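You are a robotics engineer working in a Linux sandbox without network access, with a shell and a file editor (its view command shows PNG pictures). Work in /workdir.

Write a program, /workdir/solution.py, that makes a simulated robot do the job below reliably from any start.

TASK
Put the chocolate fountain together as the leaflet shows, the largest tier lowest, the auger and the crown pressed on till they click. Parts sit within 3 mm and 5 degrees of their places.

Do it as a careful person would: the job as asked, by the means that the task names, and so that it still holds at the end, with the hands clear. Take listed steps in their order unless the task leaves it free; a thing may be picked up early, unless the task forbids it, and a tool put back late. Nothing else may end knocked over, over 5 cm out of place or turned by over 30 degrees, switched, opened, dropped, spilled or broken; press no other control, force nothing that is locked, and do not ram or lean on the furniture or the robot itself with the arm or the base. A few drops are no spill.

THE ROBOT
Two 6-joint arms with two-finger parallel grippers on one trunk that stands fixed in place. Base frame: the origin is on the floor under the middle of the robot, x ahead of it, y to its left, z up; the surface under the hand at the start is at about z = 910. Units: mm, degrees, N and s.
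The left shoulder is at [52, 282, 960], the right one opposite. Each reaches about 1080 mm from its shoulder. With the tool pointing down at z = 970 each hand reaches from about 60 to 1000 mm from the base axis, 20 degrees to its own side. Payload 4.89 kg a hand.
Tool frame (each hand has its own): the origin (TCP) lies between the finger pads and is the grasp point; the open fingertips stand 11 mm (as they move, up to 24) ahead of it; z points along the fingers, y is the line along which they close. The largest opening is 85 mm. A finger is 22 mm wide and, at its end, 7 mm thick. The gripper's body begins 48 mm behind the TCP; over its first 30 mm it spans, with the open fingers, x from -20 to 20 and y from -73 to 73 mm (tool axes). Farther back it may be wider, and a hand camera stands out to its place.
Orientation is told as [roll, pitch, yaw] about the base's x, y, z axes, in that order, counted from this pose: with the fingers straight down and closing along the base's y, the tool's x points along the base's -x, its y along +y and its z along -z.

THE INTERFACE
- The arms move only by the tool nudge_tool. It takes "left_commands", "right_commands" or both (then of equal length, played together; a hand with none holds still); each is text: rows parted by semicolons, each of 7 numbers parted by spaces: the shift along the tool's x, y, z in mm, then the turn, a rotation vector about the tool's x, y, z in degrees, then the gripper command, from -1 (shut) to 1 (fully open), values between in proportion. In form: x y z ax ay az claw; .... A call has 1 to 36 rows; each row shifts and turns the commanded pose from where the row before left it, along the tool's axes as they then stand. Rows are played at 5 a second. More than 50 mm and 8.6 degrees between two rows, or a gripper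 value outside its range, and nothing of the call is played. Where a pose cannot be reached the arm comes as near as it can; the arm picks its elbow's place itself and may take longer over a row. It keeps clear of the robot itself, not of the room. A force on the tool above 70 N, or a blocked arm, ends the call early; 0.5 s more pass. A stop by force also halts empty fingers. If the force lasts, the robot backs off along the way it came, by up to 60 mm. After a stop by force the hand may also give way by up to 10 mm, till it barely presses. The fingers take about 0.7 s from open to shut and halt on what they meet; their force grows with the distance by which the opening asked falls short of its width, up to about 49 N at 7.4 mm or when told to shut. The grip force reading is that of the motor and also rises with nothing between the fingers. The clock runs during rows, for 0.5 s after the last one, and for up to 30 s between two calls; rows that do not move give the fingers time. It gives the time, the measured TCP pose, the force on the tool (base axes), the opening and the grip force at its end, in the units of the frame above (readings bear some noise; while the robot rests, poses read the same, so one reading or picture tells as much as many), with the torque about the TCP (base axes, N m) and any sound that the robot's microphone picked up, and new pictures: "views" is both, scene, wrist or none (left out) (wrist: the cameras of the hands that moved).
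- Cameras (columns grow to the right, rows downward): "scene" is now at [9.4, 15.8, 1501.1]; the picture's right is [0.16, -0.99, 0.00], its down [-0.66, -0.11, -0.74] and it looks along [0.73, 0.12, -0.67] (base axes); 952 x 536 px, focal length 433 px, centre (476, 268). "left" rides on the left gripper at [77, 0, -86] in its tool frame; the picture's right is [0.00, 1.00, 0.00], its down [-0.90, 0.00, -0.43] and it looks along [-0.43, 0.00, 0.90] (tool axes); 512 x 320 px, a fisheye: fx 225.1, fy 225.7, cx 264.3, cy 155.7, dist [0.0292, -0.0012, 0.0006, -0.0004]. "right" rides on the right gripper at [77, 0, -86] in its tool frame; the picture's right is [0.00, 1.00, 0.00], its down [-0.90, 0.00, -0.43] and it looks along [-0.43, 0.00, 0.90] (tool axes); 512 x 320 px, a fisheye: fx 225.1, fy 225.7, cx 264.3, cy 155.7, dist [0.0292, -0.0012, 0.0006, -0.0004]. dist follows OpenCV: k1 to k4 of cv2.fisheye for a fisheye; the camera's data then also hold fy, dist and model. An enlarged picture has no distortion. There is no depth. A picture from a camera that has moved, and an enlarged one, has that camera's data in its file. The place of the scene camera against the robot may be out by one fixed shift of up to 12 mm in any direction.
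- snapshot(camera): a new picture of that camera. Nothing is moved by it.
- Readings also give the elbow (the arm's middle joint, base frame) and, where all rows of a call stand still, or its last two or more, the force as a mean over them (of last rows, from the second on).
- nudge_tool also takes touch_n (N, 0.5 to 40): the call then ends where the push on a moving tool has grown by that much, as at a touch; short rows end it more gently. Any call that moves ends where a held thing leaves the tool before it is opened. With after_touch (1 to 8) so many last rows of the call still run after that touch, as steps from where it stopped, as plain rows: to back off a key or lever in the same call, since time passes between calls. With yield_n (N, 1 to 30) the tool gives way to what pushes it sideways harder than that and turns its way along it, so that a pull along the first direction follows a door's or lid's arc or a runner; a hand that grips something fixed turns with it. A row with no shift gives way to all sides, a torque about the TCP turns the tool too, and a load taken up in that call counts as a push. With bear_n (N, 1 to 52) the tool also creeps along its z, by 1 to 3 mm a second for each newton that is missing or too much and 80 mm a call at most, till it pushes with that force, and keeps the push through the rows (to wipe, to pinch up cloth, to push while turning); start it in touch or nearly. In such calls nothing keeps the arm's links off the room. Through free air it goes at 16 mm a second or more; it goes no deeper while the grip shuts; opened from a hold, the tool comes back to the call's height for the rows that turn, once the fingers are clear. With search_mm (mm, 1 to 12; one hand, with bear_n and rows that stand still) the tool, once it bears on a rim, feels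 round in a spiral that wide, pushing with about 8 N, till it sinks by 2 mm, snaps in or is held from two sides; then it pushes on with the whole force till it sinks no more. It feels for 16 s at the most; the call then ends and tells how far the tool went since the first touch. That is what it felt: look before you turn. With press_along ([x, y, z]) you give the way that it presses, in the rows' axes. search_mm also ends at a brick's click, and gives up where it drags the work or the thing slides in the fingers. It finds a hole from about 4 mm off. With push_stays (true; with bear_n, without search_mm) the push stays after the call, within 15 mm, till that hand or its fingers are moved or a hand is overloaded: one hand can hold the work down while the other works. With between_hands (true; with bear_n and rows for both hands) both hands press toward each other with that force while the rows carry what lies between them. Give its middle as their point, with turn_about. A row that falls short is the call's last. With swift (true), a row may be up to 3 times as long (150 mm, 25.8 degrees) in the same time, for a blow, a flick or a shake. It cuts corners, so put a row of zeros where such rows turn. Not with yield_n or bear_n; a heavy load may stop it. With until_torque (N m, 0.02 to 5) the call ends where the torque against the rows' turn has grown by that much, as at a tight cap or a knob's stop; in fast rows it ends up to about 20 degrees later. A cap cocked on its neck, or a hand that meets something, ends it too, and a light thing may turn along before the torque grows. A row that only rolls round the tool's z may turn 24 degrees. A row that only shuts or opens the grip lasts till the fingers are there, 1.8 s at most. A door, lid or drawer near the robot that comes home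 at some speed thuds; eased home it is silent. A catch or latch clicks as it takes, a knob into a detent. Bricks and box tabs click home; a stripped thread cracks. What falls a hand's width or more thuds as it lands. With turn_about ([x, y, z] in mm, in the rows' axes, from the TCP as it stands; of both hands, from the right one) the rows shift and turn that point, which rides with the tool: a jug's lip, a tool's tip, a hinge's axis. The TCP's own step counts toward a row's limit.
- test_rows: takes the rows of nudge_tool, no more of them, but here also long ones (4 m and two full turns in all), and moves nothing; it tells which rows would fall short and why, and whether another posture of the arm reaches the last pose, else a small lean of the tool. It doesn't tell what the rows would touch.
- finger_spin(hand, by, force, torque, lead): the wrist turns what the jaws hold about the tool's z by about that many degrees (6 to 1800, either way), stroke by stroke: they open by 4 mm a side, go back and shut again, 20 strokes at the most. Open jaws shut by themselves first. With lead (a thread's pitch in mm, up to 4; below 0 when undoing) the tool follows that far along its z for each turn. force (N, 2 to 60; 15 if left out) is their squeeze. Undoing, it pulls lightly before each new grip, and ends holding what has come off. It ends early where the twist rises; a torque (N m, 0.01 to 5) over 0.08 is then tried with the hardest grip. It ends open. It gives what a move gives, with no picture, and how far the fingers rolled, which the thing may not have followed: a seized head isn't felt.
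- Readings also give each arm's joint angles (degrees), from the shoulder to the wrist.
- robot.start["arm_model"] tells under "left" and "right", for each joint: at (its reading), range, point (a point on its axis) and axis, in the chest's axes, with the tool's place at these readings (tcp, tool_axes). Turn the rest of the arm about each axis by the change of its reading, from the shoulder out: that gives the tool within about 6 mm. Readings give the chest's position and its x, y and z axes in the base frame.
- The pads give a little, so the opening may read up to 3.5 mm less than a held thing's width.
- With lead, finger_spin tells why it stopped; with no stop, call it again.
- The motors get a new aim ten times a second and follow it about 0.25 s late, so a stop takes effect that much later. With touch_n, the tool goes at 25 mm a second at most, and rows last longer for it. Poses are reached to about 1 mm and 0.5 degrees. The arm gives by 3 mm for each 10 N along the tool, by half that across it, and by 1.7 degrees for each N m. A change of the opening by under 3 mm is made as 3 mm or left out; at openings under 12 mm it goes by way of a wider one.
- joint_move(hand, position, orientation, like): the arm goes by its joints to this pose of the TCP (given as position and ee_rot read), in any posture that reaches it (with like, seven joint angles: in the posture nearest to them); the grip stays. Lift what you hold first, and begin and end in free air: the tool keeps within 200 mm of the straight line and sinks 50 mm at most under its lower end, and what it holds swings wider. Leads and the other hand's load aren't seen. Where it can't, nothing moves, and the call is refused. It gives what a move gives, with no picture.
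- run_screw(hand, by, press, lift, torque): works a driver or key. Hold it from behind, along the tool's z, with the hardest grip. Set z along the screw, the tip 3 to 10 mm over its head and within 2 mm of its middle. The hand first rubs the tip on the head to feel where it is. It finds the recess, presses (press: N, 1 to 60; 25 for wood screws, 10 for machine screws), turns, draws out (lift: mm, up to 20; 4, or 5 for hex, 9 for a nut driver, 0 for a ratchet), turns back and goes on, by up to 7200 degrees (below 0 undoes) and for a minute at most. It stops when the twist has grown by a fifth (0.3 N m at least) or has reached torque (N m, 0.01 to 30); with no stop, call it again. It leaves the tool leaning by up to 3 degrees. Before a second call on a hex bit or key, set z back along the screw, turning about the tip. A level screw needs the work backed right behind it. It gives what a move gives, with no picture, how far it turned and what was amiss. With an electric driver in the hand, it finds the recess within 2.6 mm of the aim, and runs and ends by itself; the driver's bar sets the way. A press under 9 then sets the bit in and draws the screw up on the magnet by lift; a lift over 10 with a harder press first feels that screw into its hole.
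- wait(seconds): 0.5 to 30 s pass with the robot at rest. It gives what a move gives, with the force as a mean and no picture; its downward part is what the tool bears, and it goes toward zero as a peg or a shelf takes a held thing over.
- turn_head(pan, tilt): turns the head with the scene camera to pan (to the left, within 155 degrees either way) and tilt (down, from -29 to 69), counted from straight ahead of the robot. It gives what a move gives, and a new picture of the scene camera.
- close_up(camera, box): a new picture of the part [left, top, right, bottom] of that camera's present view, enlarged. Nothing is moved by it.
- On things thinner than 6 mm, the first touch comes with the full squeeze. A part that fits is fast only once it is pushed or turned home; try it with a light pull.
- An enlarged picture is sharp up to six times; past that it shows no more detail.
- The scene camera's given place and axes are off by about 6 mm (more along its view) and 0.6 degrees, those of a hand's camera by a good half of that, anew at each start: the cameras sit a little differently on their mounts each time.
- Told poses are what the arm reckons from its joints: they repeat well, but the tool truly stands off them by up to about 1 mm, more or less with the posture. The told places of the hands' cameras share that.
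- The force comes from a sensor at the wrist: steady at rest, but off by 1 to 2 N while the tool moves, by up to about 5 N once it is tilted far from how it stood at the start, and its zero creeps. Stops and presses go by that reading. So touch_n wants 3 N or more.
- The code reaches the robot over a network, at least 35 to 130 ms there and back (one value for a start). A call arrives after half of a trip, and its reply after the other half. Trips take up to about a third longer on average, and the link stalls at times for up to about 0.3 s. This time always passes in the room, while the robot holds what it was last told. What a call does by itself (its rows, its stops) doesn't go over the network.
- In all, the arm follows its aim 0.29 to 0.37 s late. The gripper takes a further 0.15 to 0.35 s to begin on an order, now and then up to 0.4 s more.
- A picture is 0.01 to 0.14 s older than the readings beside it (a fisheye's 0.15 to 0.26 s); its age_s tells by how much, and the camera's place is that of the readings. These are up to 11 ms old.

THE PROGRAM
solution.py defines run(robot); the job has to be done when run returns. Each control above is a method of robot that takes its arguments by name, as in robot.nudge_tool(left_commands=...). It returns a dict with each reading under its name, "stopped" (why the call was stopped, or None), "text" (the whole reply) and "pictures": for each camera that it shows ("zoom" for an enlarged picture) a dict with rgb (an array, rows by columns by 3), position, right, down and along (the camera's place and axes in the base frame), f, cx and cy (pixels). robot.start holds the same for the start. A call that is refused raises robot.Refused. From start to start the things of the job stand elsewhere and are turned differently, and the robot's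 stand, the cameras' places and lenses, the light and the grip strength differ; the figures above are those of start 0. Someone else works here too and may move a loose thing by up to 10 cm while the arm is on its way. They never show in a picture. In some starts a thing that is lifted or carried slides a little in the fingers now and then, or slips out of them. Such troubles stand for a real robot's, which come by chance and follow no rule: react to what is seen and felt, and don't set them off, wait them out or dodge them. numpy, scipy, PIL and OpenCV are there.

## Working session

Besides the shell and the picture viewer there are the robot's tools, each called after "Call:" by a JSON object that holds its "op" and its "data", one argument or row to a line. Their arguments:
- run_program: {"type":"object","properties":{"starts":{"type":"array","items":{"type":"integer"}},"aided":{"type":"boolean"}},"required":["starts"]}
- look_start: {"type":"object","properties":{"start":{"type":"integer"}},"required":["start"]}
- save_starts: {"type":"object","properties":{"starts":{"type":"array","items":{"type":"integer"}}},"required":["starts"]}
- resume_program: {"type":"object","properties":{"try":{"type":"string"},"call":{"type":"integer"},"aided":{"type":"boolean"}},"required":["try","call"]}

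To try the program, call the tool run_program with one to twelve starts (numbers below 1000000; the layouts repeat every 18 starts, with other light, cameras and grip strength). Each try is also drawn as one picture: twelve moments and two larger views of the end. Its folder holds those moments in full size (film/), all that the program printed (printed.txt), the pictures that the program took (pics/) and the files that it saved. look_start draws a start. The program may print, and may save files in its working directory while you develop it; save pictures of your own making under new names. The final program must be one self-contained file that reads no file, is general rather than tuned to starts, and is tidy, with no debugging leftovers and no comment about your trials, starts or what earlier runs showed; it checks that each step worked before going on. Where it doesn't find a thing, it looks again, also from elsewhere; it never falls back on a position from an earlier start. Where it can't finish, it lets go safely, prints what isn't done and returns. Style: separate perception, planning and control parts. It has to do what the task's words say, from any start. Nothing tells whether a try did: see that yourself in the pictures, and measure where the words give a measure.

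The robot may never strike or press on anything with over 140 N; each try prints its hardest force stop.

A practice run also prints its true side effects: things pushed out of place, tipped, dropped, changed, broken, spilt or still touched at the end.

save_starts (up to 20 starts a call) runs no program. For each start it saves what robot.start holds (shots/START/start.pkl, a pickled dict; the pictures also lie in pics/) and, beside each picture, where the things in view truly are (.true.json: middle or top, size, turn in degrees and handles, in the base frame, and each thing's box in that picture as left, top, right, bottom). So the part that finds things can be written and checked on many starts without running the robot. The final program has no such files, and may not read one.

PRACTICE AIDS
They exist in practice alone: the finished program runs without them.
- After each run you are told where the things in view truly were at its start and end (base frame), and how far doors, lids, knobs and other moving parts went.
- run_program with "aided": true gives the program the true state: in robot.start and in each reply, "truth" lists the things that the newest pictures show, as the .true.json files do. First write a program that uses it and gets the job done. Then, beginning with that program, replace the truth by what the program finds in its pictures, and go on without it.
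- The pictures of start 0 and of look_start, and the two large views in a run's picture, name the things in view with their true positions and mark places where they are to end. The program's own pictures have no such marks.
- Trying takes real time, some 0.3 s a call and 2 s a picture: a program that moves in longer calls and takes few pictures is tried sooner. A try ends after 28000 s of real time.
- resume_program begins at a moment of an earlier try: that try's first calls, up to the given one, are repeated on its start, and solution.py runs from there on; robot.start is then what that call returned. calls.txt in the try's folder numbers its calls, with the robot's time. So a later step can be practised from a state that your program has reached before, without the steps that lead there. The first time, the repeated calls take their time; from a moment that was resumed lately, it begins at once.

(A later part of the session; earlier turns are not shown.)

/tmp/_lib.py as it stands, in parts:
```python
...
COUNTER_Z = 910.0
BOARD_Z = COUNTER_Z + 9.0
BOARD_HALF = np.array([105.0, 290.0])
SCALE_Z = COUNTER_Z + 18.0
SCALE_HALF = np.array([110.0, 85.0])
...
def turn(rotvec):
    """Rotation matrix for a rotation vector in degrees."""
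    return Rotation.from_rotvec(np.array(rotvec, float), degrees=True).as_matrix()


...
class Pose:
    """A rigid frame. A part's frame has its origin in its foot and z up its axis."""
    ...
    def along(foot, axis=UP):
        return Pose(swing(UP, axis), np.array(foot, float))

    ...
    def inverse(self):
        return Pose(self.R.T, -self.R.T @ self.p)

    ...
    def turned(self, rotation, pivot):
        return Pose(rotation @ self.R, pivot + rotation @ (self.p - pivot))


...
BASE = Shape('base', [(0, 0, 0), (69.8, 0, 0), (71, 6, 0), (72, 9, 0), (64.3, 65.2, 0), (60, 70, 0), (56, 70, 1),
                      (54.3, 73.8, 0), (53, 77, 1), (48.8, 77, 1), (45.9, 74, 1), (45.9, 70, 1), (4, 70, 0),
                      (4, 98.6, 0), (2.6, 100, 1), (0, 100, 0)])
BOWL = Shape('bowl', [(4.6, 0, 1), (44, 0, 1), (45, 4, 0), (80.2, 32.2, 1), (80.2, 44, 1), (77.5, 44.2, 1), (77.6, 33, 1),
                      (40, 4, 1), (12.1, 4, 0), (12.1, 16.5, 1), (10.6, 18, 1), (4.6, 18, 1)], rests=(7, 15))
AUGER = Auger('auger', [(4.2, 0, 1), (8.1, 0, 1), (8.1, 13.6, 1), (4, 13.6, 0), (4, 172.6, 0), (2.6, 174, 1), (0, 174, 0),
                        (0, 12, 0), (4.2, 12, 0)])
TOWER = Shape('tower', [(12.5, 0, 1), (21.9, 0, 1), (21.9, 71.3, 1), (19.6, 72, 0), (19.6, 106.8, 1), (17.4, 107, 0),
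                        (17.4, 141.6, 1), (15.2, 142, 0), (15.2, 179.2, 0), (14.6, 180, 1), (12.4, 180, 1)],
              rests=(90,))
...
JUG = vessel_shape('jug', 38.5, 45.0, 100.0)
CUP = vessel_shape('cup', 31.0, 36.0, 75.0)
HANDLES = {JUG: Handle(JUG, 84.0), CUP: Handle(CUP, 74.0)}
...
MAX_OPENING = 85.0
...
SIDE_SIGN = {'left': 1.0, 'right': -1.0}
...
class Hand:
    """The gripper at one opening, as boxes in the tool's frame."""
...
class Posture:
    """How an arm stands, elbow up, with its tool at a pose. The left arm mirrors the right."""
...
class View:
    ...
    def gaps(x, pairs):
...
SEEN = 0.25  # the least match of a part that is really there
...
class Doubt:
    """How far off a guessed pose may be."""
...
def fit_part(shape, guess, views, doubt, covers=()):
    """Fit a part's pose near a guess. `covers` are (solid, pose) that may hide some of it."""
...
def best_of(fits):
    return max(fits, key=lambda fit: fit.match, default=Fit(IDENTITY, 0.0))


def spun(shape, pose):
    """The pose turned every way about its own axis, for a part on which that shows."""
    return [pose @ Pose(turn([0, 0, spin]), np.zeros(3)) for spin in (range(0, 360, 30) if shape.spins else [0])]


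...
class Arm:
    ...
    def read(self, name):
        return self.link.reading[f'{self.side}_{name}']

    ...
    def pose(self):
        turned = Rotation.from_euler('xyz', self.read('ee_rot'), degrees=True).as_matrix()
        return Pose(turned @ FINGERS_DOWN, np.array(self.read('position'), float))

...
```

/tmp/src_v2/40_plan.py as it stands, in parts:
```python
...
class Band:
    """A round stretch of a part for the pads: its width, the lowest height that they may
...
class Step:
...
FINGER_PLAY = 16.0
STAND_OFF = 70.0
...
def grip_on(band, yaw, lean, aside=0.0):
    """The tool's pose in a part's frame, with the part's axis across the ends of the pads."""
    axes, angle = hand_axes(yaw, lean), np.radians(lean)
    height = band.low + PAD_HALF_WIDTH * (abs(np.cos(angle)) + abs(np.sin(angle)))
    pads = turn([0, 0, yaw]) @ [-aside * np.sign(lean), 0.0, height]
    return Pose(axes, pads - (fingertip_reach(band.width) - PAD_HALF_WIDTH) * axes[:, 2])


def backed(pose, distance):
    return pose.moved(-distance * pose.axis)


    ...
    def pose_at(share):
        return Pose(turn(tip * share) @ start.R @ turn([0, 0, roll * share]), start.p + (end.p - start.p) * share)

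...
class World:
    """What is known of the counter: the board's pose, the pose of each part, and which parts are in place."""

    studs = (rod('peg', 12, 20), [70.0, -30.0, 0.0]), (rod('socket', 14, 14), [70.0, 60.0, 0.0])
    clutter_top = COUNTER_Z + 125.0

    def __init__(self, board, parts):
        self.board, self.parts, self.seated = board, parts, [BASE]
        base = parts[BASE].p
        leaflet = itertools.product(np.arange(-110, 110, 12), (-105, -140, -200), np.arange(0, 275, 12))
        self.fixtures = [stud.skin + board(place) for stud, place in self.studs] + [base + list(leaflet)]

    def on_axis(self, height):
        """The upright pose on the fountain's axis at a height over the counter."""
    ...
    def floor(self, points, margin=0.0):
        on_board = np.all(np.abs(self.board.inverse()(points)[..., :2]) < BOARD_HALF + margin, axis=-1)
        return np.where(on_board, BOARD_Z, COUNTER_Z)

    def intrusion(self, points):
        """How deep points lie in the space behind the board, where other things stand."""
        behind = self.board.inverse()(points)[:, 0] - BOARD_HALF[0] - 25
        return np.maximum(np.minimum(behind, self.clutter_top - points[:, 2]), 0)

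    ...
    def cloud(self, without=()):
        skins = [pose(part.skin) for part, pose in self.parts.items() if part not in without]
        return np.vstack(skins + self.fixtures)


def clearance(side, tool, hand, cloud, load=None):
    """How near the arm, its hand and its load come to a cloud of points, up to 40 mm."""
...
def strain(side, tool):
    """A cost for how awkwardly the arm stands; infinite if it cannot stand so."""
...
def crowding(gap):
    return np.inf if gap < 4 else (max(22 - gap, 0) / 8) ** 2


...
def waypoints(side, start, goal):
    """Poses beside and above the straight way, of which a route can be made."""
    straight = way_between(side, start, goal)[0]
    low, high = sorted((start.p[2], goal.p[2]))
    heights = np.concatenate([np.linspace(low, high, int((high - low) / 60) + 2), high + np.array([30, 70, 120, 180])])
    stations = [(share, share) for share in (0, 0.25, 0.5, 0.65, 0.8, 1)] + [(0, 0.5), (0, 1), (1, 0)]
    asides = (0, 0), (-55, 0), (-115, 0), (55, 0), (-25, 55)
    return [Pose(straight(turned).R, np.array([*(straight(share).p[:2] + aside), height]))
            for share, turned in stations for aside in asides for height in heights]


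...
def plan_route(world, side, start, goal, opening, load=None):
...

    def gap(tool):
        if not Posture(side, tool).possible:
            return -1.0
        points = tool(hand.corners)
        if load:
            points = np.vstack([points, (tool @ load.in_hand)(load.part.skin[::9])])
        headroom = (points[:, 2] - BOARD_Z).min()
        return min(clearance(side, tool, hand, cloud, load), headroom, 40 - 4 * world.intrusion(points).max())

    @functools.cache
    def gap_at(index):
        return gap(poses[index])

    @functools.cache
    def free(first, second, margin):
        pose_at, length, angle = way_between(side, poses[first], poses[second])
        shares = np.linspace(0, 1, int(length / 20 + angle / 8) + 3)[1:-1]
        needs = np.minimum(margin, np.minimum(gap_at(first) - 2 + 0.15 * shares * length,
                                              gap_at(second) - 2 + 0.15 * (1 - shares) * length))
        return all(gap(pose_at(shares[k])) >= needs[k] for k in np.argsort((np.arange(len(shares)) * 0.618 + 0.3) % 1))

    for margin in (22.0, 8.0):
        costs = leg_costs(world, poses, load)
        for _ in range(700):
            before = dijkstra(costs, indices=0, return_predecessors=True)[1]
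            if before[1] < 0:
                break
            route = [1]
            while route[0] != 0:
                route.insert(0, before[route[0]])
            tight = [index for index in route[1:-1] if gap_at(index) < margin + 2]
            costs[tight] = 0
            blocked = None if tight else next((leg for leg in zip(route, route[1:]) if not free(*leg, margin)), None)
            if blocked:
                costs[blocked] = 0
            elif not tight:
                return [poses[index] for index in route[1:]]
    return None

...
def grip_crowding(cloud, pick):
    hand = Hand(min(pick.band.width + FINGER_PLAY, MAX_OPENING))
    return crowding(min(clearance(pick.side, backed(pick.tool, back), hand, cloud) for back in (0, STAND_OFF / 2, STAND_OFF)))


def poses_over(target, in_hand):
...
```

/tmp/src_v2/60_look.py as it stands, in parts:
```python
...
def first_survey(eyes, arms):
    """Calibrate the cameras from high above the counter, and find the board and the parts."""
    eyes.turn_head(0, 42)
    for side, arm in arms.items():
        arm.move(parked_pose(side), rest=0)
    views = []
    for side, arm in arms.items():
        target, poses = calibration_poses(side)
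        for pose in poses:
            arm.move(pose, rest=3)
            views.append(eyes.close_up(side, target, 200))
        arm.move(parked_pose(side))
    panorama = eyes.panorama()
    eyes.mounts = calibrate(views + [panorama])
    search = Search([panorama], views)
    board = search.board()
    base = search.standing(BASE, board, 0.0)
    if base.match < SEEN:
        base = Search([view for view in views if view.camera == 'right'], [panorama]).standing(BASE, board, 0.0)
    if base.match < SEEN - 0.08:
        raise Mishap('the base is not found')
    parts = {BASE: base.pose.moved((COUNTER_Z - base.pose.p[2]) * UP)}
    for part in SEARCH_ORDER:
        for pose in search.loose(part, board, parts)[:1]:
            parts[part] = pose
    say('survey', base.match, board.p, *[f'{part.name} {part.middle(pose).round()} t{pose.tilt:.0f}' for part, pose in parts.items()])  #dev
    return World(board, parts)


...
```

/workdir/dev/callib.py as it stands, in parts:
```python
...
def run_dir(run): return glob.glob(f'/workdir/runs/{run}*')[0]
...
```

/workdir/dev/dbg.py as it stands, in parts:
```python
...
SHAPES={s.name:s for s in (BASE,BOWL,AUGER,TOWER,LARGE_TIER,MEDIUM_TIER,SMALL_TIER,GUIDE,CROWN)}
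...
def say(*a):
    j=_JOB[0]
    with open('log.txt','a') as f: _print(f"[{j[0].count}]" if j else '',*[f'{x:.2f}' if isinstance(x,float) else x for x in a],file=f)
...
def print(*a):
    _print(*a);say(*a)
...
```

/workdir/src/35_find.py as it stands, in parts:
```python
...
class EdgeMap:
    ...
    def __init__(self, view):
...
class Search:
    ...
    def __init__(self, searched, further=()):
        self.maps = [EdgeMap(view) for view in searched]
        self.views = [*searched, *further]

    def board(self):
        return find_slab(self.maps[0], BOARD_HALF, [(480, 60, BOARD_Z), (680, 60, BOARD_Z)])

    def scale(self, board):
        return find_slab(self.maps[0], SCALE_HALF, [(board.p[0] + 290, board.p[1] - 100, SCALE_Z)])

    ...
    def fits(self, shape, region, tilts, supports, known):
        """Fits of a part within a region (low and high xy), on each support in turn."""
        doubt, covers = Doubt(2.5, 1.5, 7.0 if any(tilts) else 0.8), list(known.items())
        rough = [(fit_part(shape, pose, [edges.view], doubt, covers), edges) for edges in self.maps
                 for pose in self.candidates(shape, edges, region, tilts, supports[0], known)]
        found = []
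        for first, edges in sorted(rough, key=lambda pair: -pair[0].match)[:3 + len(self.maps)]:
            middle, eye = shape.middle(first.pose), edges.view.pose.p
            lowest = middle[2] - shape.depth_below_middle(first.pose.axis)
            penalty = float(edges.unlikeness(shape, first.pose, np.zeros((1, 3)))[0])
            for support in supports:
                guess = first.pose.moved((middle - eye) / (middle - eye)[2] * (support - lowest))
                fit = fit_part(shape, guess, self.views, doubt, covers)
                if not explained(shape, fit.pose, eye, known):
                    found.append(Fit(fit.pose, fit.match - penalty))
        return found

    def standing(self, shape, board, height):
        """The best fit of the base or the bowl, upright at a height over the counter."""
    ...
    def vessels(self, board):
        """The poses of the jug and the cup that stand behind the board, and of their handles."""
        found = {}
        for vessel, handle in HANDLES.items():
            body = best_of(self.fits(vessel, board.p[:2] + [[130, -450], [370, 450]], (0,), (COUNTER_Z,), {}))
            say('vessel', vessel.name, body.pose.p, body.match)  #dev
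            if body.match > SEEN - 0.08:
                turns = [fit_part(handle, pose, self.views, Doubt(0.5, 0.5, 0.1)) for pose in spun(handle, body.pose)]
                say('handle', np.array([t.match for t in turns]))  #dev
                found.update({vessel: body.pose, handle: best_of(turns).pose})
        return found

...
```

```bash
cd /workdir; python3 - <<'E'
def sub(p,a,b):
    s=open(p).read();assert s.count(a)==1,(p,a,s.count(a));open(p,'w').write(s.replace(a,b))
s=open('src/35_find.py').read()
a=s.index("            say('vessel'");b=s.index('        return found\n\n    def loose')
s=s[:a]+'''            turned = best_of(fit_part(handle, pose, self.views, Doubt(0.5, 0.5, 0.1)) for pose in spun(handle, body.pose))
            say('vessel', vessel.name, body.pose.p, body.match, turned.match)  #dev
            if body.match + turned.match > 2 * SEEN:
                found.update({vessel: body.pose, handle: turned.pose})
'''+s[b:]
open('src/35_find.py','w').write(s)
p='src/40_plan.py'
sub(p,'''    """What is known of the counter: the board's pose, the pose of each part, and which parts are in place."""
''','''    """What is known of the counter: the poses of the board, the scale, the vessels behind the board
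    and each part, and which parts are in place."""
''')
sub(p,'''    def __init__(self, board, parts):
        self.board, self.parts, self.seated = board, parts, [BASE]
''','''    def __init__(self, board, scale, vessels, parts):
        self.board, self.scale, self.vessels, self.parts, self.seated = board, scale, vessels, parts, [BASE]
''')
sub(p,'''        self.fixtures = [stud.skin + board(place) for stud, place in self.studs] + [base + list(leaflet)]
''','''        self.fixtures = [stud.skin + board(place) for stud, place in self.studs] + [base + list(leaflet)]
        self.fixtures += [pose(shape.skin) for shape, pose in vessels.items()]
''')
sub(p,'''        on_board = np.all(np.abs(self.board.inverse()(points)[..., :2]) < BOARD_HALF + margin, axis=-1)
        return np.where(on_board, BOARD_Z, COUNTER_Z)
''','''        over = [np.all(np.abs(slab.inverse()(points)[..., :2]) < half + margin, axis=-1)
                for slab, half in ((self.board, BOARD_HALF), (self.scale, SCALE_HALF + 2))]
        return np.select(over, [BOARD_Z, SCALE_Z], COUNTER_Z)
''')
sub(p,"asides = (0, 0), (-55, 0), (-115, 0), (55, 0), (-25, 55)","asides = (0, 0), (-55, 0), (-115, 0), (55, 0), (-25, 55), (-25, -55)")
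sub(p,'''    def gap(tool):
        if not Posture(side, tool).possible:
            return -1.0
''','''    def gaps(tool):
        """The room to all that is known, to the counter, and to the space where other things may stand."""
        if not Posture(side, tool).possible:
            return np.full(3, -np.inf)
''')
sub(p,'''        headroom = (points[:, 2] - BOARD_Z).min()
        return min(clearance(side, tool, hand, cloud, load), headroom, 40 - 4 * world.intrusion(points).max())

    @functools.cache
    def gap_at(index):
        return gap(poses[index])
''','''        headroom, intrusion = (points[:, 2] - world.floor(points, 10.0)).min(), world.intrusion(points).max()
        return np.array([clearance(side, tool, hand, cloud, load), headroom, -0.3 * intrusion if intrusion else 40.0])

    @functools.cache
    def gaps_at(index):
        return gaps(poses[index])
''')
sub(p,'''        shares = np.linspace(0, 1, int(length / 20 + angle / 8) + 3)[1:-1]
        needs = np.minimum(margin, np.minimum(gap_at(first) - 2 + 0.15 * shares * length,
                                              gap_at(second) - 2 + 0.15 * (1 - shares) * length))
        return all(gap(pose_at(shares[k])) >= needs[k] for k in np.argsort((np.arange(len(shares)) * 0.618 + 0.3) % 1))
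''','''        shares = np.linspace(0, 1, int(length / 20 + angle / 8) + 3)[1:-1]
        gains = 0.15 * length * shares[:, None] - 2
        needs = np.minimum(margin, np.minimum(gaps_at(first) + gains, gaps_at(second) + gains[::-1]))
        scattered = np.argsort((np.arange(len(shares)) * 0.618 + 0.3) % 1)
        return all((gaps(pose_at(shares[k])) >= needs[k]).all() for k in scattered)
''')
sub(p,"if gap_at(index) < margin + 2]","if gaps_at(index).min() < margin + 2]")
sub(p,'''    hand = Hand(min(pick.band.width + FINGER_PLAY, MAX_OPENING))
    return crowding(min(clearance(pick.side, backed(pick.tool, back), hand, cloud) for back in (0, STAND_OFF / 2, STAND_OFF)))
''','''    hand = Hand(min(pick.band.width + FINGER_PLAY, MAX_OPENING))
    stations = (0, hand), (STAND_OFF / 2, hand), (STAND_OFF, hand), (STAND_OFF, Hand(MAX_OPENING))
    return crowding(min(clearance(pick.side, backed(pick.tool, back), hand, cloud) for back, hand in stations))
''')
p='src/60_look.py'
sub(p,"    return World(board, parts)","    return World(board, search.scale(board), search.vessels(board), parts)")
E
cat > dev/tight.py <<'E'
exec(open('/workdir/dev/callib.py').read())
def world7(centre,yaw):
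    N=pickle.load(open(run_dir('022_start223')+'/note009.pkl','rb'))
    parts={SHAPES[n]:Pose(*p) for n,p in N['parts'].items()}
    ax=turn([0,0,yaw-90])@[1,0,0];parts[TOWER]=Pose.along(np.array(centre)-90*ax,ax)
    J=Pose(turn([0,0,150]),np.array([830,130,910.]));C=Pose(turn([0,0,180]),np.array([800,340,910.]))
    w=World(Pose(np.eye(3),np.array([569,45,919.])),Pose(np.eye(3),np.array([846,-79,928.])),{JUG:J,HANDLES[JUG]:J,CUP:C,HANDLES[CUP]:C},parts)
    w.seated+=[BOWL,AUGER];return w
CASES=[([807,73,932],62),([807,74,932],58),([806,73,932],55),([799,75,932],85),([798,65,932],81),([792,68,932],69),([798,60,932],87),([798,49,932],81)]
if __name__=='__main__':
  for c,y in CASES[:3]:
    w=world7(c,y);pose=w.parts[TOWER];cloud=w.cloud(without=[TOWER]);frame=Pose.along(pose.p,pose.axis);print(c,y)
    for band in (Band(43.8,2,()),Band(39.2,80,()),Band(34.8,115,()),Band(30.4,145,()),Band(30.4,158,()),Band(43.8,-8,())):
      res=[]
      for lean in (55,70,80,90,100,110,125,135):
        for yaw0 in (0,180):
          for roll in (0,-10,10,-20,20):
            for aside in (0,4,7):
              for sg in (1,-1):
                tool=frame@grip_on(band,y-90+yaw0+roll,sg*lean,aside)
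                pts=tool(np.vstack([Hand(band.width).corners,Hand(band.width+16).corners]))
                hr=(pts[:,2]-w.floor(pts,2)).min()
                if hr<2: continue
                for side in SIDE_SIGN:
                    st=strain(side,tool)+0.5*strain(side,backed(tool,70))
                    if st==np.inf: continue
                    g=[clearance(side,backed(tool,b),Hand(o),cloud) for b,o in ((0,band.width+16),(35,band.width+16),(70,band.width+16),(70,85))]
                    res.append((round(min(g),1),side,sg*lean,yaw0,roll,aside,round(st,1),round(hr,1),np.round(g)))
      print(band.width,band.low,*sorted(res,key=lambda r:-r[0])[:2],sep='\n    ')
E
python3 dev/tight.py 2>&1 | sed 's/np.float64//g'
```

```text
[807, 73, 932] 62
43.8
    2
    ((9.7), 'left', 90, 0, 20, 7, (0.2), (8.0), array([10., 18., 32., 29.]))
    ((9.7), 'right', 90, 0, 20, 7, (0.5), (8.0), array([10., 18., 32., 29.]))
39.2
    80
    ((0.0), 'right', 70, 0, 20, 4, (3.2), (2.8), array([ 0.,  0., 10.,  9.]))
    ((0.0), 'right', 70, 0, 20, 7, (3.2), (5.6), array([ 0.,  0., 11., 11.]))
34.8
    115
    ((0.0), 'right', 80, 0, 20, 4, (2.5), (4.6), array([ 0.,  8., 24., 19.]))
    ((0.0), 'right', 80, 0, 20, 7, (2.5), (7.4), array([ 0., 10., 24., 22.]))
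30.4
    145
    ((8.7), 'right', 90, 0, 20, 0, (1.7), (2.9), array([ 9., 19., 37., 28.]))
    ((8.7), 'right', 90, 0, 20, 4, (1.7), (6.7), array([ 9., 20., 37., 30.]))
30.4
    158
    ((3.3), 'left', 100, 0, 0, 7, (2.1), (2.1), array([ 3.,  6., 20., 12.]))
    ((1.3), 'left', -100, 180, -10, 7, (5.7), (6.1), array([ 1.,  2., 10., 10.]))
43.8
    -8
    ((11.3), 'left', 135, 0, 20, 7, (1.0), (3.1), array([11., 24., 31., 31.]))
    ((11.3), 'right', 135, 0, 20, 7, (1.5), (3.1), array([11., 24., 31., 31.]))
[807, 74, 932] 58
43.8
    2
    ((3.0), 'left', 90, 0, 20, 7, (0.2), (8.0), array([ 3., 15., 29., 26.]))
    ((3.0), 'right', 90, 0, 20, 7, (0.6), (8.0), array([ 3., 15., 29., 26.]))
39.2
    80
    ((0.0), 'right', 70, 0, 20, 4, (2.7), (2.8), array([ 0.,  0., 10.,  9.]))
    ((0.0), 'right', 70, 0, 20, 7, (2.7), (5.6), array([ 0.,  0., 11., 12.]))
34.8
    115
    ((0.0), 'right', 80, 0, 20, 4, (2.0), (4.6), array([ 0.,  9., 25., 21.]))
    ((0.0), 'right', 80, 0, 20, 7, (2.0), (7.4), array([ 0., 11., 26., 23.]))
30.4
    145
    ((11.9), 'right', 90, 0, 20, 0, (1.4), (2.9), array([12., 22., 39., 31.]))
    ((11.9), 'right', -90, 180, 20, 0, (3.1), (2.9), array([12., 22., 39., 31.]))
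30.4
    158
    ((2.8), 'left', -100, 180, -10, 7, (5.8), (5.8), array([ 3.,  6., 13., 13.]))
    ((0.0), 'left', 100, 0, -10, 4, (2.5), (2.8), array([ 0.,  5., 10., 13.]))
43.8
    -8
    ((3.9), 'left', 135, 0, 20, 7, (1.1), (3.1), array([ 4., 18., 30., 28.]))
    ((3.9), 'right', 135, 0, 20, 7, (1.6), (3.1), array([ 4., 18., 30., 28.]))
[806, 73, 932] 55
43.8
    2
    ((0.0), 'right', 55, 0, 20, 7, (2.6), (3.7), array([0., 0., 1., 0.]))
    ((0.0), 'right', -55, 180, 20, 7, (4.7), (3.7), array([0., 0., 1., 0.]))
39.2
    80
    ((0.0), 'right', 70, 0, 20, 4, (2.2), (2.8), array([ 0.,  1., 12., 11.]))
    ((0.0), 'right', 70, 0, 20, 7, (2.2), (5.6), array([ 0.,  1., 13., 13.]))
34.8
    115
    ((0.4), 'right', 80, 0, 20, 4, (1.6), (4.6), array([ 0., 11., 28., 23.]))
    ((0.4), 'right', 80, 0, 20, 7, (1.6), (7.4), array([ 0., 13., 28., 25.]))
30.4
    145
    ((0.0), 'left', 100, 0, 0, 7, (1.3), (2.1), array([ 0.,  1., 18.,  8.]))
    ((0.0), 'left', 100, 0, -10, 4, (1.8), (3.2), array([0., 0., 6., 2.]))
30.4
    158
    ((2.2), 'left', -100, 180, -10, 7, (5.8), (4.7), array([ 2.,  9., 15., 16.]))
    ((0.0), 'left', 100, 0, -10, 7, (2.6), (4.7), array([ 0.,  9., 15., 16.]))
43.8
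    -8
    ((0.6), 'left', 80, 0, 20, 7, (0.2), (6.4), array([ 1.,  9., 25., 20.]))
    ((0.6), 'right', 80, 0, 20, 7, (0.6), (6.4), array([ 1.,  9., 25., 20.]))
```

```bash
cd /workdir; ls; ls src dev; wc -l src/*; cat dev/build.sh
```

```text
__pycache__
dev
mont.py
pics
runs
shots
solution.py
src
start0
dev:
brief.sh
build.sh
bundle.py
cal007_raw.pkl
cal007_zoom.pkl
callib.py
dbg.py
explib.py
hull0.py
hull1.py
hull2.py
jug0.py
jug1.py
load.py
recal.py
recal2.py
shownote.py
state.py
t1.py
t10.py
t11.py
t12.py
t13.py
t14.py
t15.py
t16.py
t17.py
t18.py
t19.py
t2.py
t20.py
t21.py
t22.py
t23.py
t24.py
t3.py
t4.py
t5.py
t6.out
t6.py
t7.py
t8.py
t9.py
tail_a.py
tail_data.py
tail_state.py
tail_survey.py
tail_x.py
tight.py
ves1.py

src:
00_head.py
10_shapes.py
20_camera.py
30_fit.py
35_find.py
40_plan.py
50_control.py
60_look.py
70_job.py
  100 src/00_head.py
  320 src/10_shapes.py
  138 src/20_camera.py
  199 src/30_fit.py
  223 src/35_find.py
  429 src/40_plan.py
  186 src/50_control.py
  200 src/60_look.py
  259 src/70_job.py
 2054 total
#!/bin/bash
# usage: build.sh [dev tail files...]   (no files: the final program)
cd /workdir
if [ $# -eq 0 ]; then cat src/*.py | grep -v '#dev$' > solution.py; else cat src/*.py "$@" > solution.py; fi
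python3 -m py_compile solution.py
```

```bash
cd /workdir; cat src/00_head.py src/10_shapes.py
```

```text
"""Assemble the chocolate fountain in the leaflet's order.

Perception finds the parts by fitting their known outlines to camera pictures,
planning chooses grips that the arms can reach and that keep clear of the other
parts, control moves the arms, and the job at the end ties the three together.
Units are mm, degrees and N, in the robot's base frame.
"""
import functools
import itertools
from dataclasses import dataclass, replace

import cv2
import numpy as np
from scipy.optimize import least_squares
from scipy.sparse.csgraph import dijkstra
from scipy.spatial.distance import cdist
from scipy.spatial.transform import Rotation

COUNTER_Z = 910.0
BOARD_Z = COUNTER_Z + 9.0
BOARD_HALF = np.array([105.0, 290.0])
SCALE_Z = COUNTER_Z + 18.0
SCALE_HALF = np.array([110.0, 85.0])
UP = np.array([0.0, 0.0, 1.0])


# =============================================================================
# Geometry
# =============================================================================

def unit(v):
    v = np.asarray(v, float)
    return v / np.maximum(np.linalg.norm(v, axis=-1, keepdims=True), 1e-9)


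def turn(rotvec):
    """Rotation matrix for a rotation vector in degrees."""
    return Rotation.from_rotvec(np.array(rotvec, float), degrees=True).as_matrix()


def rotvec_of(matrix):
    return Rotation.from_matrix(matrix).as_rotvec(degrees=True)


def angle_between(a, b):
    return float(np.degrees(np.arccos(np.clip(unit(a) @ unit(b), -1, 1))))


def swing(a, b):
    """The smallest rotation that takes direction a to direction b."""
    axis = np.cross(a, b)
    if np.linalg.norm(axis) < 1e-9:
        axis = np.cross(a, [0.6, 0.8, 0.01])
    return turn(unit(axis) * angle_between(a, b))


@dataclass(frozen=True, eq=False)
class Pose:
    """A rigid frame. A part's frame has its origin in its foot and z up its axis."""
    R: np.ndarray
    p: np.ndarray

    @staticmethod
    def along(foot, axis=UP):
        return Pose(swing(UP, axis), np.array(foot, float))

    @property
    def axis(self):
        return self.R[:, 2]

    @property
    def tilt(self):
        return angle_between(self.axis, UP)

    def __call__(self, points):
        return np.asarray(points, float) @ self.R.T + self.p

    def __matmul__(self, other):
        return Pose(self.R @ other.R, self(other.p))

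    def inverse(self):
        return Pose(self.R.T, -self.R.T @ self.p)

    def at(self, height):
        return self.p + height * self.axis

    def moved(self, shift):
        return Pose(self.R, self.p + shift)

    def turned(self, rotation, pivot):
        return Pose(rotation @ self.R, pivot + rotation @ (self.p - pivot))


IDENTITY = Pose(np.eye(3), np.zeros(3))


def correction(old, new):
    """The smallest motion that takes a round part from one pose to another."""
    rotation = swing(old.axis, new.axis)
    return Pose(rotation, new.p - rotation @ old.p)


# =============================================================================
# The parts, as solids turned about their axes
# =============================================================================

class Shape:
    """A closed profile of (radius, height, shows as an edge), run anticlockwise.

    `rests` are the tilts other than upright at which the part can lie.
    """

    spins = False

    def __init__(self, name, profile, white=False, rests=()):
        self.name, self.white, self.rests = name, white, rests
        profile = np.array(profile, float)
        self.corners, self.crisp = profile[:, :2], profile[:, 2] > 0
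        self.sides = np.roll(self.corners, -1, 0) - self.corners
        self.normals = unit(self.sides[:, ::-1] * [1, -1])
        self.radius, self.height = self.corners.max(0)
        self.lying_tilt = next((tilt for tilt in rests if tilt > 70), None)

    @property
    def bulk_radius(self):
        return np.hypot(self.radius, self.height / 2)

    def skin(self):
        """Points spread over the part's surface, in its own frame."""
        spacing = max(5.0, self.radius / 8)
        rings = [corner + side * share for corner, side in zip(self.corners, self.sides)
                 for share in np.arange(0, 1, spacing / np.linalg.norm(side))]
        return np.vstack([r * circle(np.arange(0, 2 * np.pi, spacing / max(r, 1)))[0] + h * UP for r, h in rings])

    def middle(self, pose):
        return pose.at(self.height / 2)

    def slid(self, pose, distance):
        """The pose moved along its axis in the way that changes the part's look least."""
        return pose.moved(distance * pose.axis)

    def lookalikes(self, pose):
        """The pose, and others that a distant picture may have been taken for."""
        waist = self.corners[self.corners[:, 0] > 0.98 * self.radius, 1].mean()
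        flipped = pose.turned(turn(180 * pose.R[:, 0]), pose.at(waist))
        return [pose, flipped] if pose.tilt > 15 else [pose]

    def hull(self, pose):
        """Points round the part's foot and top."""
        angles = np.radians(np.arange(0, 360, 30))
        return pose([[self.radius * np.cos(a), self.radius * np.sin(a), h] for a in angles for h in (0, self.height)])

    def depth_below_middle(self, axis):
        """How far the part reaches down from its middle with its axis so."""
        across = np.hypot(axis[0], axis[1])
        return float(np.max(self.corners[:, 0] * across - (self.corners[:, 1] - self.height / 2) * axis[2]))

    def distance(self, points):
        """Distance of points in the part's frame from its surface, below zero inside."""
        flat = np.column_stack([np.hypot(points[:, 0], points[:, 1]), points[:, 2]])[:, None] - self.corners
        share = np.clip((flat * self.sides).sum(-1) / (self.sides ** 2).sum(-1), 0, 1)
        nearest = np.linalg.norm(flat - share[..., None] * self.sides, axis=-1).min(1)
        rise = np.where(self.sides[:, 1] == 0, 1e-9, self.sides[:, 1])
        level = flat[..., 1] / rise
        crossings = ((level >= 0) & (level < 1) & (level * self.sides[:, 0] > flat[..., 0])).sum(1)
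        return np.where(crossings % 2, -nearest, nearest)

    def may_hide(self, pose, point, radius, eye):
        """Whether the part at a pose comes near the line of sight to a ball."""
        sight, offset = point - eye, self.middle(pose) - eye
        miss = offset - np.clip(offset @ sight / (sight @ sight), 0, 1) * sight
        return np.linalg.norm(miss) < self.bulk_radius + radius

    def hides(self, points, eye):
        """Which points the part hides from the eye, all in the part's frame."""
        ray = unit(eye - points)[:, None]
        start = points[:, None]
        (r0, h0), (dr, dh) = self.corners.T, self.sides.T
        dh = np.where(dh == 0, 1e-3, dh)
        cone, slope = dr * (start[..., 2] - h0) + dh * r0, dr * ray[..., 2]
        a = dh ** 2 * (ray[..., :2] ** 2).sum(-1) - slope ** 2
        b = dh ** 2 * (ray[..., :2] * start[..., :2]).sum(-1) - cone * slope
        c = dh ** 2 * (start[..., :2] ** 2).sum(-1) - cone ** 2
        square = b ** 2 - a * c
        hidden = np.zeros(square.shape, bool)
        for sign in (-1, 1):
            t = (-b + sign * np.sqrt(np.abs(square))) / np.where(a == 0, 1e-12, a)
            share = (start[..., 2] + t * ray[..., 2] - h0) / dh
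            hidden |= (square > 0) & (t > 0.3) & (share >= 0) & (share <= 1)
        return hidden.any(1)

    def edges(self, eye, spacing):
        """Points on the creases and outlines that face the eye, their tangents and outward normals."""
        found = []
        for k, (r, h) in enumerate(self.corners):
            count = int(np.clip(2 * np.pi * r / spacing, 12, 160 / spacing))
            out, along = circle((np.arange(count) + 0.37 * k) * 2 * np.pi / count)
            points = r * out + h * UP
            normals = [n[0] * out + n[1] * UP for n in self.normals[[k - 1, k]]]
            before, after = (((eye - points) * n).sum(1) > 0 for n in normals)
            keep = (r > 0) & ((before | after) if self.crisp[k] else (before != after))
            found.append((points[keep], along[keep], unit(sum(normals))[keep]))
        for (r, h), (dr, dh), (nr, nh) in zip(self.corners, self.sides, self.normals):
            count = int(np.hypot(dr, dh) / spacing)
            reach = nr * np.hypot(eye[0], eye[1])
            level = nr * r - nh * (eye[2] - h)
            if count and r + dr + r > 0 and abs(level) < abs(reach):
                for sign in (-1, 1):
                    out, _ = circle(np.full(count, np.arctan2(eye[1], eye[0]) + sign * np.arccos(level / reach)))
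                    share = (np.arange(count)[:, None] + 0.5) / count
                    found.append(((r + share * dr) * out + (h + share * dh) * UP,
                                  unit(dr * out + dh * UP), nr * out + nh * UP))
        return [np.vstack(column) for column in zip(*found)]

    def outline(self, pose, eye, spacing=1.5):
        """The edge points that the eye sees of the part at a pose, and their tangents."""
        eye = pose.inverse()(eye)
        points, tangents, normals = self.edges(eye, spacing)
        seen = ~self.hides(points + 0.15 * normals, eye)
        return pose(points[seen]), tangents[seen] @ pose.R.T


class Auger(Shape):
    """A shaft with a screw flight, so that its turn about its own axis shows too."""

    spins = True
    flight_radius, pitch, flight_from, flight_to, flight_thickness = 11.2, 20.0, 16.0, 156.0, 1.3

    def __init__(self, name, profile):
        super().__init__(name, profile, white=True, rests=(90,))
        self.radius = self.flight_radius
        bulk = rod(name, self.radius, self.height)
        self.skin, self.distance = bulk.skin, bulk.distance

    def slid(self, pose, distance):
        return pose @ Pose(turn([0, 0, 360 * distance / self.pitch]), distance * UP)

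    def lookalikes(self, pose):
        flipped = pose.turned(turn(180 * pose.R[:, 0]), self.middle(pose))
        ends = [pose] + ([self.slid(flipped, d).moved(-d * flipped.axis) for d in (0, 5, 10, 15)] if pose.tilt > 15 else [])
        return [self.slid(end, distance) for end in ends for distance in (0, -5, 5, -10, 10)]

    def edges(self, eye, spacing):
        heights = np.arange(self.flight_from, self.flight_to, spacing * 0.4)
        out, along = circle(2 * np.pi * (heights - self.flight_from) / self.pitch)
        tangents = unit(along * self.flight_radius + UP * self.pitch / (2 * np.pi))
        middle = self.flight_radius * out + heights[:, None] * UP
        sight = unit(eye - middle)
        outward = np.sign((sight * out).sum(1, keepdims=True))
        rise = -outward * np.sign((sight * np.cross(out, tangents)).sum(1, keepdims=True))
        flight = middle + rise * UP * self.flight_thickness / 2, tangents, unit(out + rise * UP)
        return [np.vstack(pair) for pair in zip(super().edges(eye, spacing), flight)]

    def hides(self, points, eye):
        path = points[:, None] + np.linspace(1.5, 40, 28)[:, None] * unit(eye - points)[:, None]
        turns = (path[..., 2] - self.flight_from) / self.pitch
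        inside = (np.hypot(path[..., 0], path[..., 1]) < self.flight_radius) & (turns > 0)
        inside &= path[..., 2] < self.flight_to
        layer = np.floor(turns - np.unwrap(np.arctan2(path[..., 1], path[..., 0]), axis=1) / (2 * np.pi))
        crosses = (np.diff(layer, axis=1) != 0) & inside[:, 1:] & inside[:, :-1]
        return crosses.any(1) | super().hides(points, eye)


class Handle(Shape):
    """The handle of a jug or a cup, toward x in its frame. The skin takes in the spout opposite."""

    spins = True
    thickness = 14.0

    def __init__(self, vessel, reach):
        super().__init__('handle', np.column_stack([vessel.corners, vessel.crisp]))
        rim, height = self.radius, self.height
        bends = np.array([[rim + 2, 0, 0.27], [reach - 4, 0, 0.3], [reach, 0, 0.4], [reach, 0, 0.72],
                          [reach - 8, 0, 0.83], [rim + 6, 0, 0.87]]) * [1, 1, height]
        self.line = np.vstack([np.linspace(a, b, int(np.linalg.norm(b - a) / 2), False) for a, b in zip(bends, bends[1:])])
        tube = self.line[::2, None] + self.thickness / 2 * np.vstack([np.eye(3), -np.eye(3)])
        self.skin = np.vstack([*tube, [[-rim - 7, y, height] for y in (-8, 0, 8)]])

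    def edges(self, eye, spacing):
        tangents = unit(np.gradient(self.line, axis=0))
        aside = unit(np.cross(tangents, eye - self.line))
        normals = np.vstack([aside, -aside])
        return np.tile(self.line, (2, 1)) + self.thickness / 2 * normals, np.tile(tangents, (2, 1)), normals


def circle(angles):
    """Outward and along-the-circle directions at these angles."""
    cos, sin, zero = np.cos(angles), np.sin(angles), np.zeros(len(angles))
    return np.column_stack([cos, sin, zero]), np.column_stack([-sin, cos, zero])


def rod(name, radius, height):
    return Shape(name, [(0, 0, 0), (radius, 0, 1), (radius, height, 1), (0, height, 0)])


def vessel_shape(name, foot, rim, height):
    return Shape(name, [(0, 0, 0), (foot, 0, 1), (rim, height, 1), (rim - 2.5, height, 1), (foot - 2.5, 5, 0), (0, 5, 0)])


def tier_shape(name, bore, radius):
    collar = bore + 3.5
    return Shape(name, [(radius, 0, 1), (radius - 2.8, 7.8, 0), ((radius + collar) / 2, 13.7, 0), (collar, 18, 1),
                        (collar - 0.2, 29.3, 0), (collar - 0.5, 30, 1), (bore, 30, 1), (bore, 16.3, 1), (bore + 2, 15, 0),
                        ((radius + collar) / 2 - 1, 12, 0), (radius - 4, 6, 0), (radius - 2, 0, 1)],
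                 rests=(10, 20))


BASE = Shape('base', [(0, 0, 0), (69.8, 0, 0), (71, 6, 0), (72, 9, 0), (64.3, 65.2, 0), (60, 70, 0), (56, 70, 1),
                      (54.3, 73.8, 0), (53, 77, 1), (48.8, 77, 1), (45.9, 74, 1), (45.9, 70, 1), (4, 70, 0),
                      (4, 98.6, 0), (2.6, 100, 1), (0, 100, 0)])
BOWL = Shape('bowl', [(4.6, 0, 1), (44, 0, 1), (45, 4, 0), (80.2, 32.2, 1), (80.2, 44, 1), (77.5, 44.2, 1), (77.6, 33, 1),
                      (40, 4, 1), (12.1, 4, 0), (12.1, 16.5, 1), (10.6, 18, 1), (4.6, 18, 1)], rests=(7, 15))
AUGER = Auger('auger', [(4.2, 0, 1), (8.1, 0, 1), (8.1, 13.6, 1), (4, 13.6, 0), (4, 172.6, 0), (2.6, 174, 1), (0, 174, 0),
                        (0, 12, 0), (4.2, 12, 0)])
TOWER = Shape('tower', [(12.5, 0, 1), (21.9, 0, 1), (21.9, 71.3, 1), (19.6, 72, 0), (19.6, 106.8, 1), (17.4, 107, 0),
                        (17.4, 141.6, 1), (15.2, 142, 0), (15.2, 179.2, 0), (14.6, 180, 1), (12.4, 180, 1)],
              rests=(90,))
LARGE_TIER = tier_shape('large tier', 20.0, 60.0)
MEDIUM_TIER = tier_shape('medium tier', 17.8, 49.0)
SMALL_TIER = tier_shape('small tier', 15.6, 38.0)
GUIDE = Shape('guide', [(4.4, 0, 1), (11, 0, 1), (12.1, 1.2, 1), (12.1, 7, 0), (15, 7, 1), (15, 16.8, 1),
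                        (14, 18, 0), (4.4, 18, 1)], white=True, rests=(25, 58, 90, 160, 180))
CROWN = Shape('crown', [(15.7, 0, 1), (18.6, 0, 1), (18.6, 26.2, 1), (27, 37, 1), (24.6, 38, 1), (15.6, 26.3, 1),
                        (10.4, 26.3, 1), (10.5, 23, 0), (15.7, 23, 0)], rests=(17, 62, 77, 90, 180))
JUG = vessel_shape('jug', 38.5, 45.0, 100.0)
CUP = vessel_shape('cup', 31.0, 36.0, 75.0)
HANDLES = {JUG: Handle(JUG, 84.0), CUP: Handle(CUP, 74.0)}


# =============================================================================
# The robot's own shape
# =============================================================================

FINGERS_DOWN = np.diag([-1.0, 1.0, -1.0])
MAX_OPENING = 85.0
PAD_HALF_WIDTH = 11.0
CAMERA_ON_TOOL = np.array([77.0, 0.0, -86.0])
SIDE_SIGN = {'left': 1.0, 'right': -1.0}


def other(side):
    return 'left' if side == 'right' else 'right'


def fingertip_reach(opening):
    """How far the fingertips stand ahead of the TCP."""
    return np.sqrt(57.15 ** 2 - (opening / 2 - 4.9) ** 2) - 33.0


class Hand:
    """The gripper at one opening, as boxes in the tool's frame."""

    def __init__(self, opening):
        tip, gap = fingertip_reach(opening), opening / 2
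        finger = [(-11, gap, tip - 22, 11, gap + 8, tip), (-11, gap, tip - 38, 11, gap + 14, tip - 22),
                  (-16, gap, tip - 54, 16, gap + 33, tip - 36), (-18, gap / 2, -85, 18, gap / 2 + 55, tip - 54)]
        mirrored = [(x0, -y1, z0, x1, -y0, z1) for x0, y0, z0, x1, y1, z1 in finger]
        body = [(-20, -40, -85, 20, 40, -44), (-38, -38, -242, 38, 38, -85),
                (-52, -16, -113, -20, 16, -75), (20, -14, -112, 97, 14, -76)]
        self.low, self.high = np.split(np.array(finger + mirrored + body, float), 2, axis=1)
        self.corners = np.vstack([np.where(pick, self.high, self.low) for pick in itertools.product((0, 1), repeat=3)])

    def distance(self, points):
        outside = np.maximum(np.maximum(self.low - points[:, None], points[:, None] - self.high), 0)
        return np.sqrt((outside ** 2).sum(-1).min(1))

    def may_hide(self, *_):
        return True

    def hides(self, points, eye):
        others = ~np.all((self.low < eye) & (eye < self.high), axis=1)
        ray = (eye - points)[:, None] + 1e-9
        cuts = (self.low[others] - points[:, None]) / ray, (self.high[others] - points[:, None]) / ray
        enter, leave = np.minimum(*cuts).max(-1), np.maximum(*cuts).min(-1)
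        return ((enter < leave) & (leave > 0) & (enter < 1)).any(1)


class Posture:
    """How an arm stands, elbow up, with its tool at a pose. The left arm mirrors the right."""

    shoulder = np.array([60.0, -420.0, 960.0])
    upper_arm, forearm, wrist_offset, wrist_link, tool_length = 425.0, 392.0, 134.0, 100.0, 242.0

    def __init__(self, side, pose):
        mirror = np.array([1.0, -SIDE_SIGN[side], 1.0])
        across, along = pose.R[:, 0] * mirror, pose.axis * mirror
        centre = pose.p * mirror - self.tool_length * along - self.shoulder
        heading = np.arctan2(centre[1], centre[0]) - np.arcsin(self.wrist_offset / max(np.hypot(*centre[:2]), 135))
        outward = np.array([np.cos(heading), np.sin(heading), 0.0])
        aside = np.array([-outward[1], outward[0], 0.0])
        link = np.cross(along, aside)
        self.wrist_bend = float(np.degrees(np.arcsin(min(np.linalg.norm(link), 1.0))))
        link = unit(link)
        self.roll = float(np.degrees(np.arctan2(np.cross(across, link) @ along, -link @ across))) * mirror[1]
        wrist = centre - self.wrist_offset * aside - self.wrist_link * link
        self.stretch = float(np.linalg.norm(wrist))
        spread = (self.upper_arm ** 2 + self.stretch ** 2 - self.forearm ** 2) / (2 * self.upper_arm * self.stretch)
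        rise = np.arctan2(wrist[2], wrist @ outward) + np.arccos(np.clip(spread, -1, 1))
        elbow = self.upper_arm * (np.cos(rise) * outward + np.sin(rise) * UP)
        offset = self.wrist_offset * aside
        joints = [offset, elbow + offset, elbow, wrist, wrist + offset, centre]
        self.joints = (np.array(joints) + self.shoulder) * mirror

    @property
    def possible(self):
        return 260 < self.stretch < 806 and abs(self.roll) < 168 and self.wrist_bend > 25

    def distance(self, points):
        """How far each point lies from the arm's links."""
        start, span = self.joints[:-1], np.diff(self.joints, axis=0)
        offset = points[:, None] - start
        share = np.clip((offset * span).sum(-1) / (span ** 2).sum(-1), 0, 1)
        return np.sqrt(((offset - share[..., None] * span) ** 2).sum(-1).min(1)) - 62.0

    def may_hide(self, _, point, radius, eye):
        return self.distance(np.linspace(point, eye, 20)[:-2]).min() < radius

    def hides(self, points, eye):
        return (self.distance(np.linspace(points, eye, 20)[:-2].reshape(-1, 3)).reshape(-1, len(points)) < -10).any(0)
```

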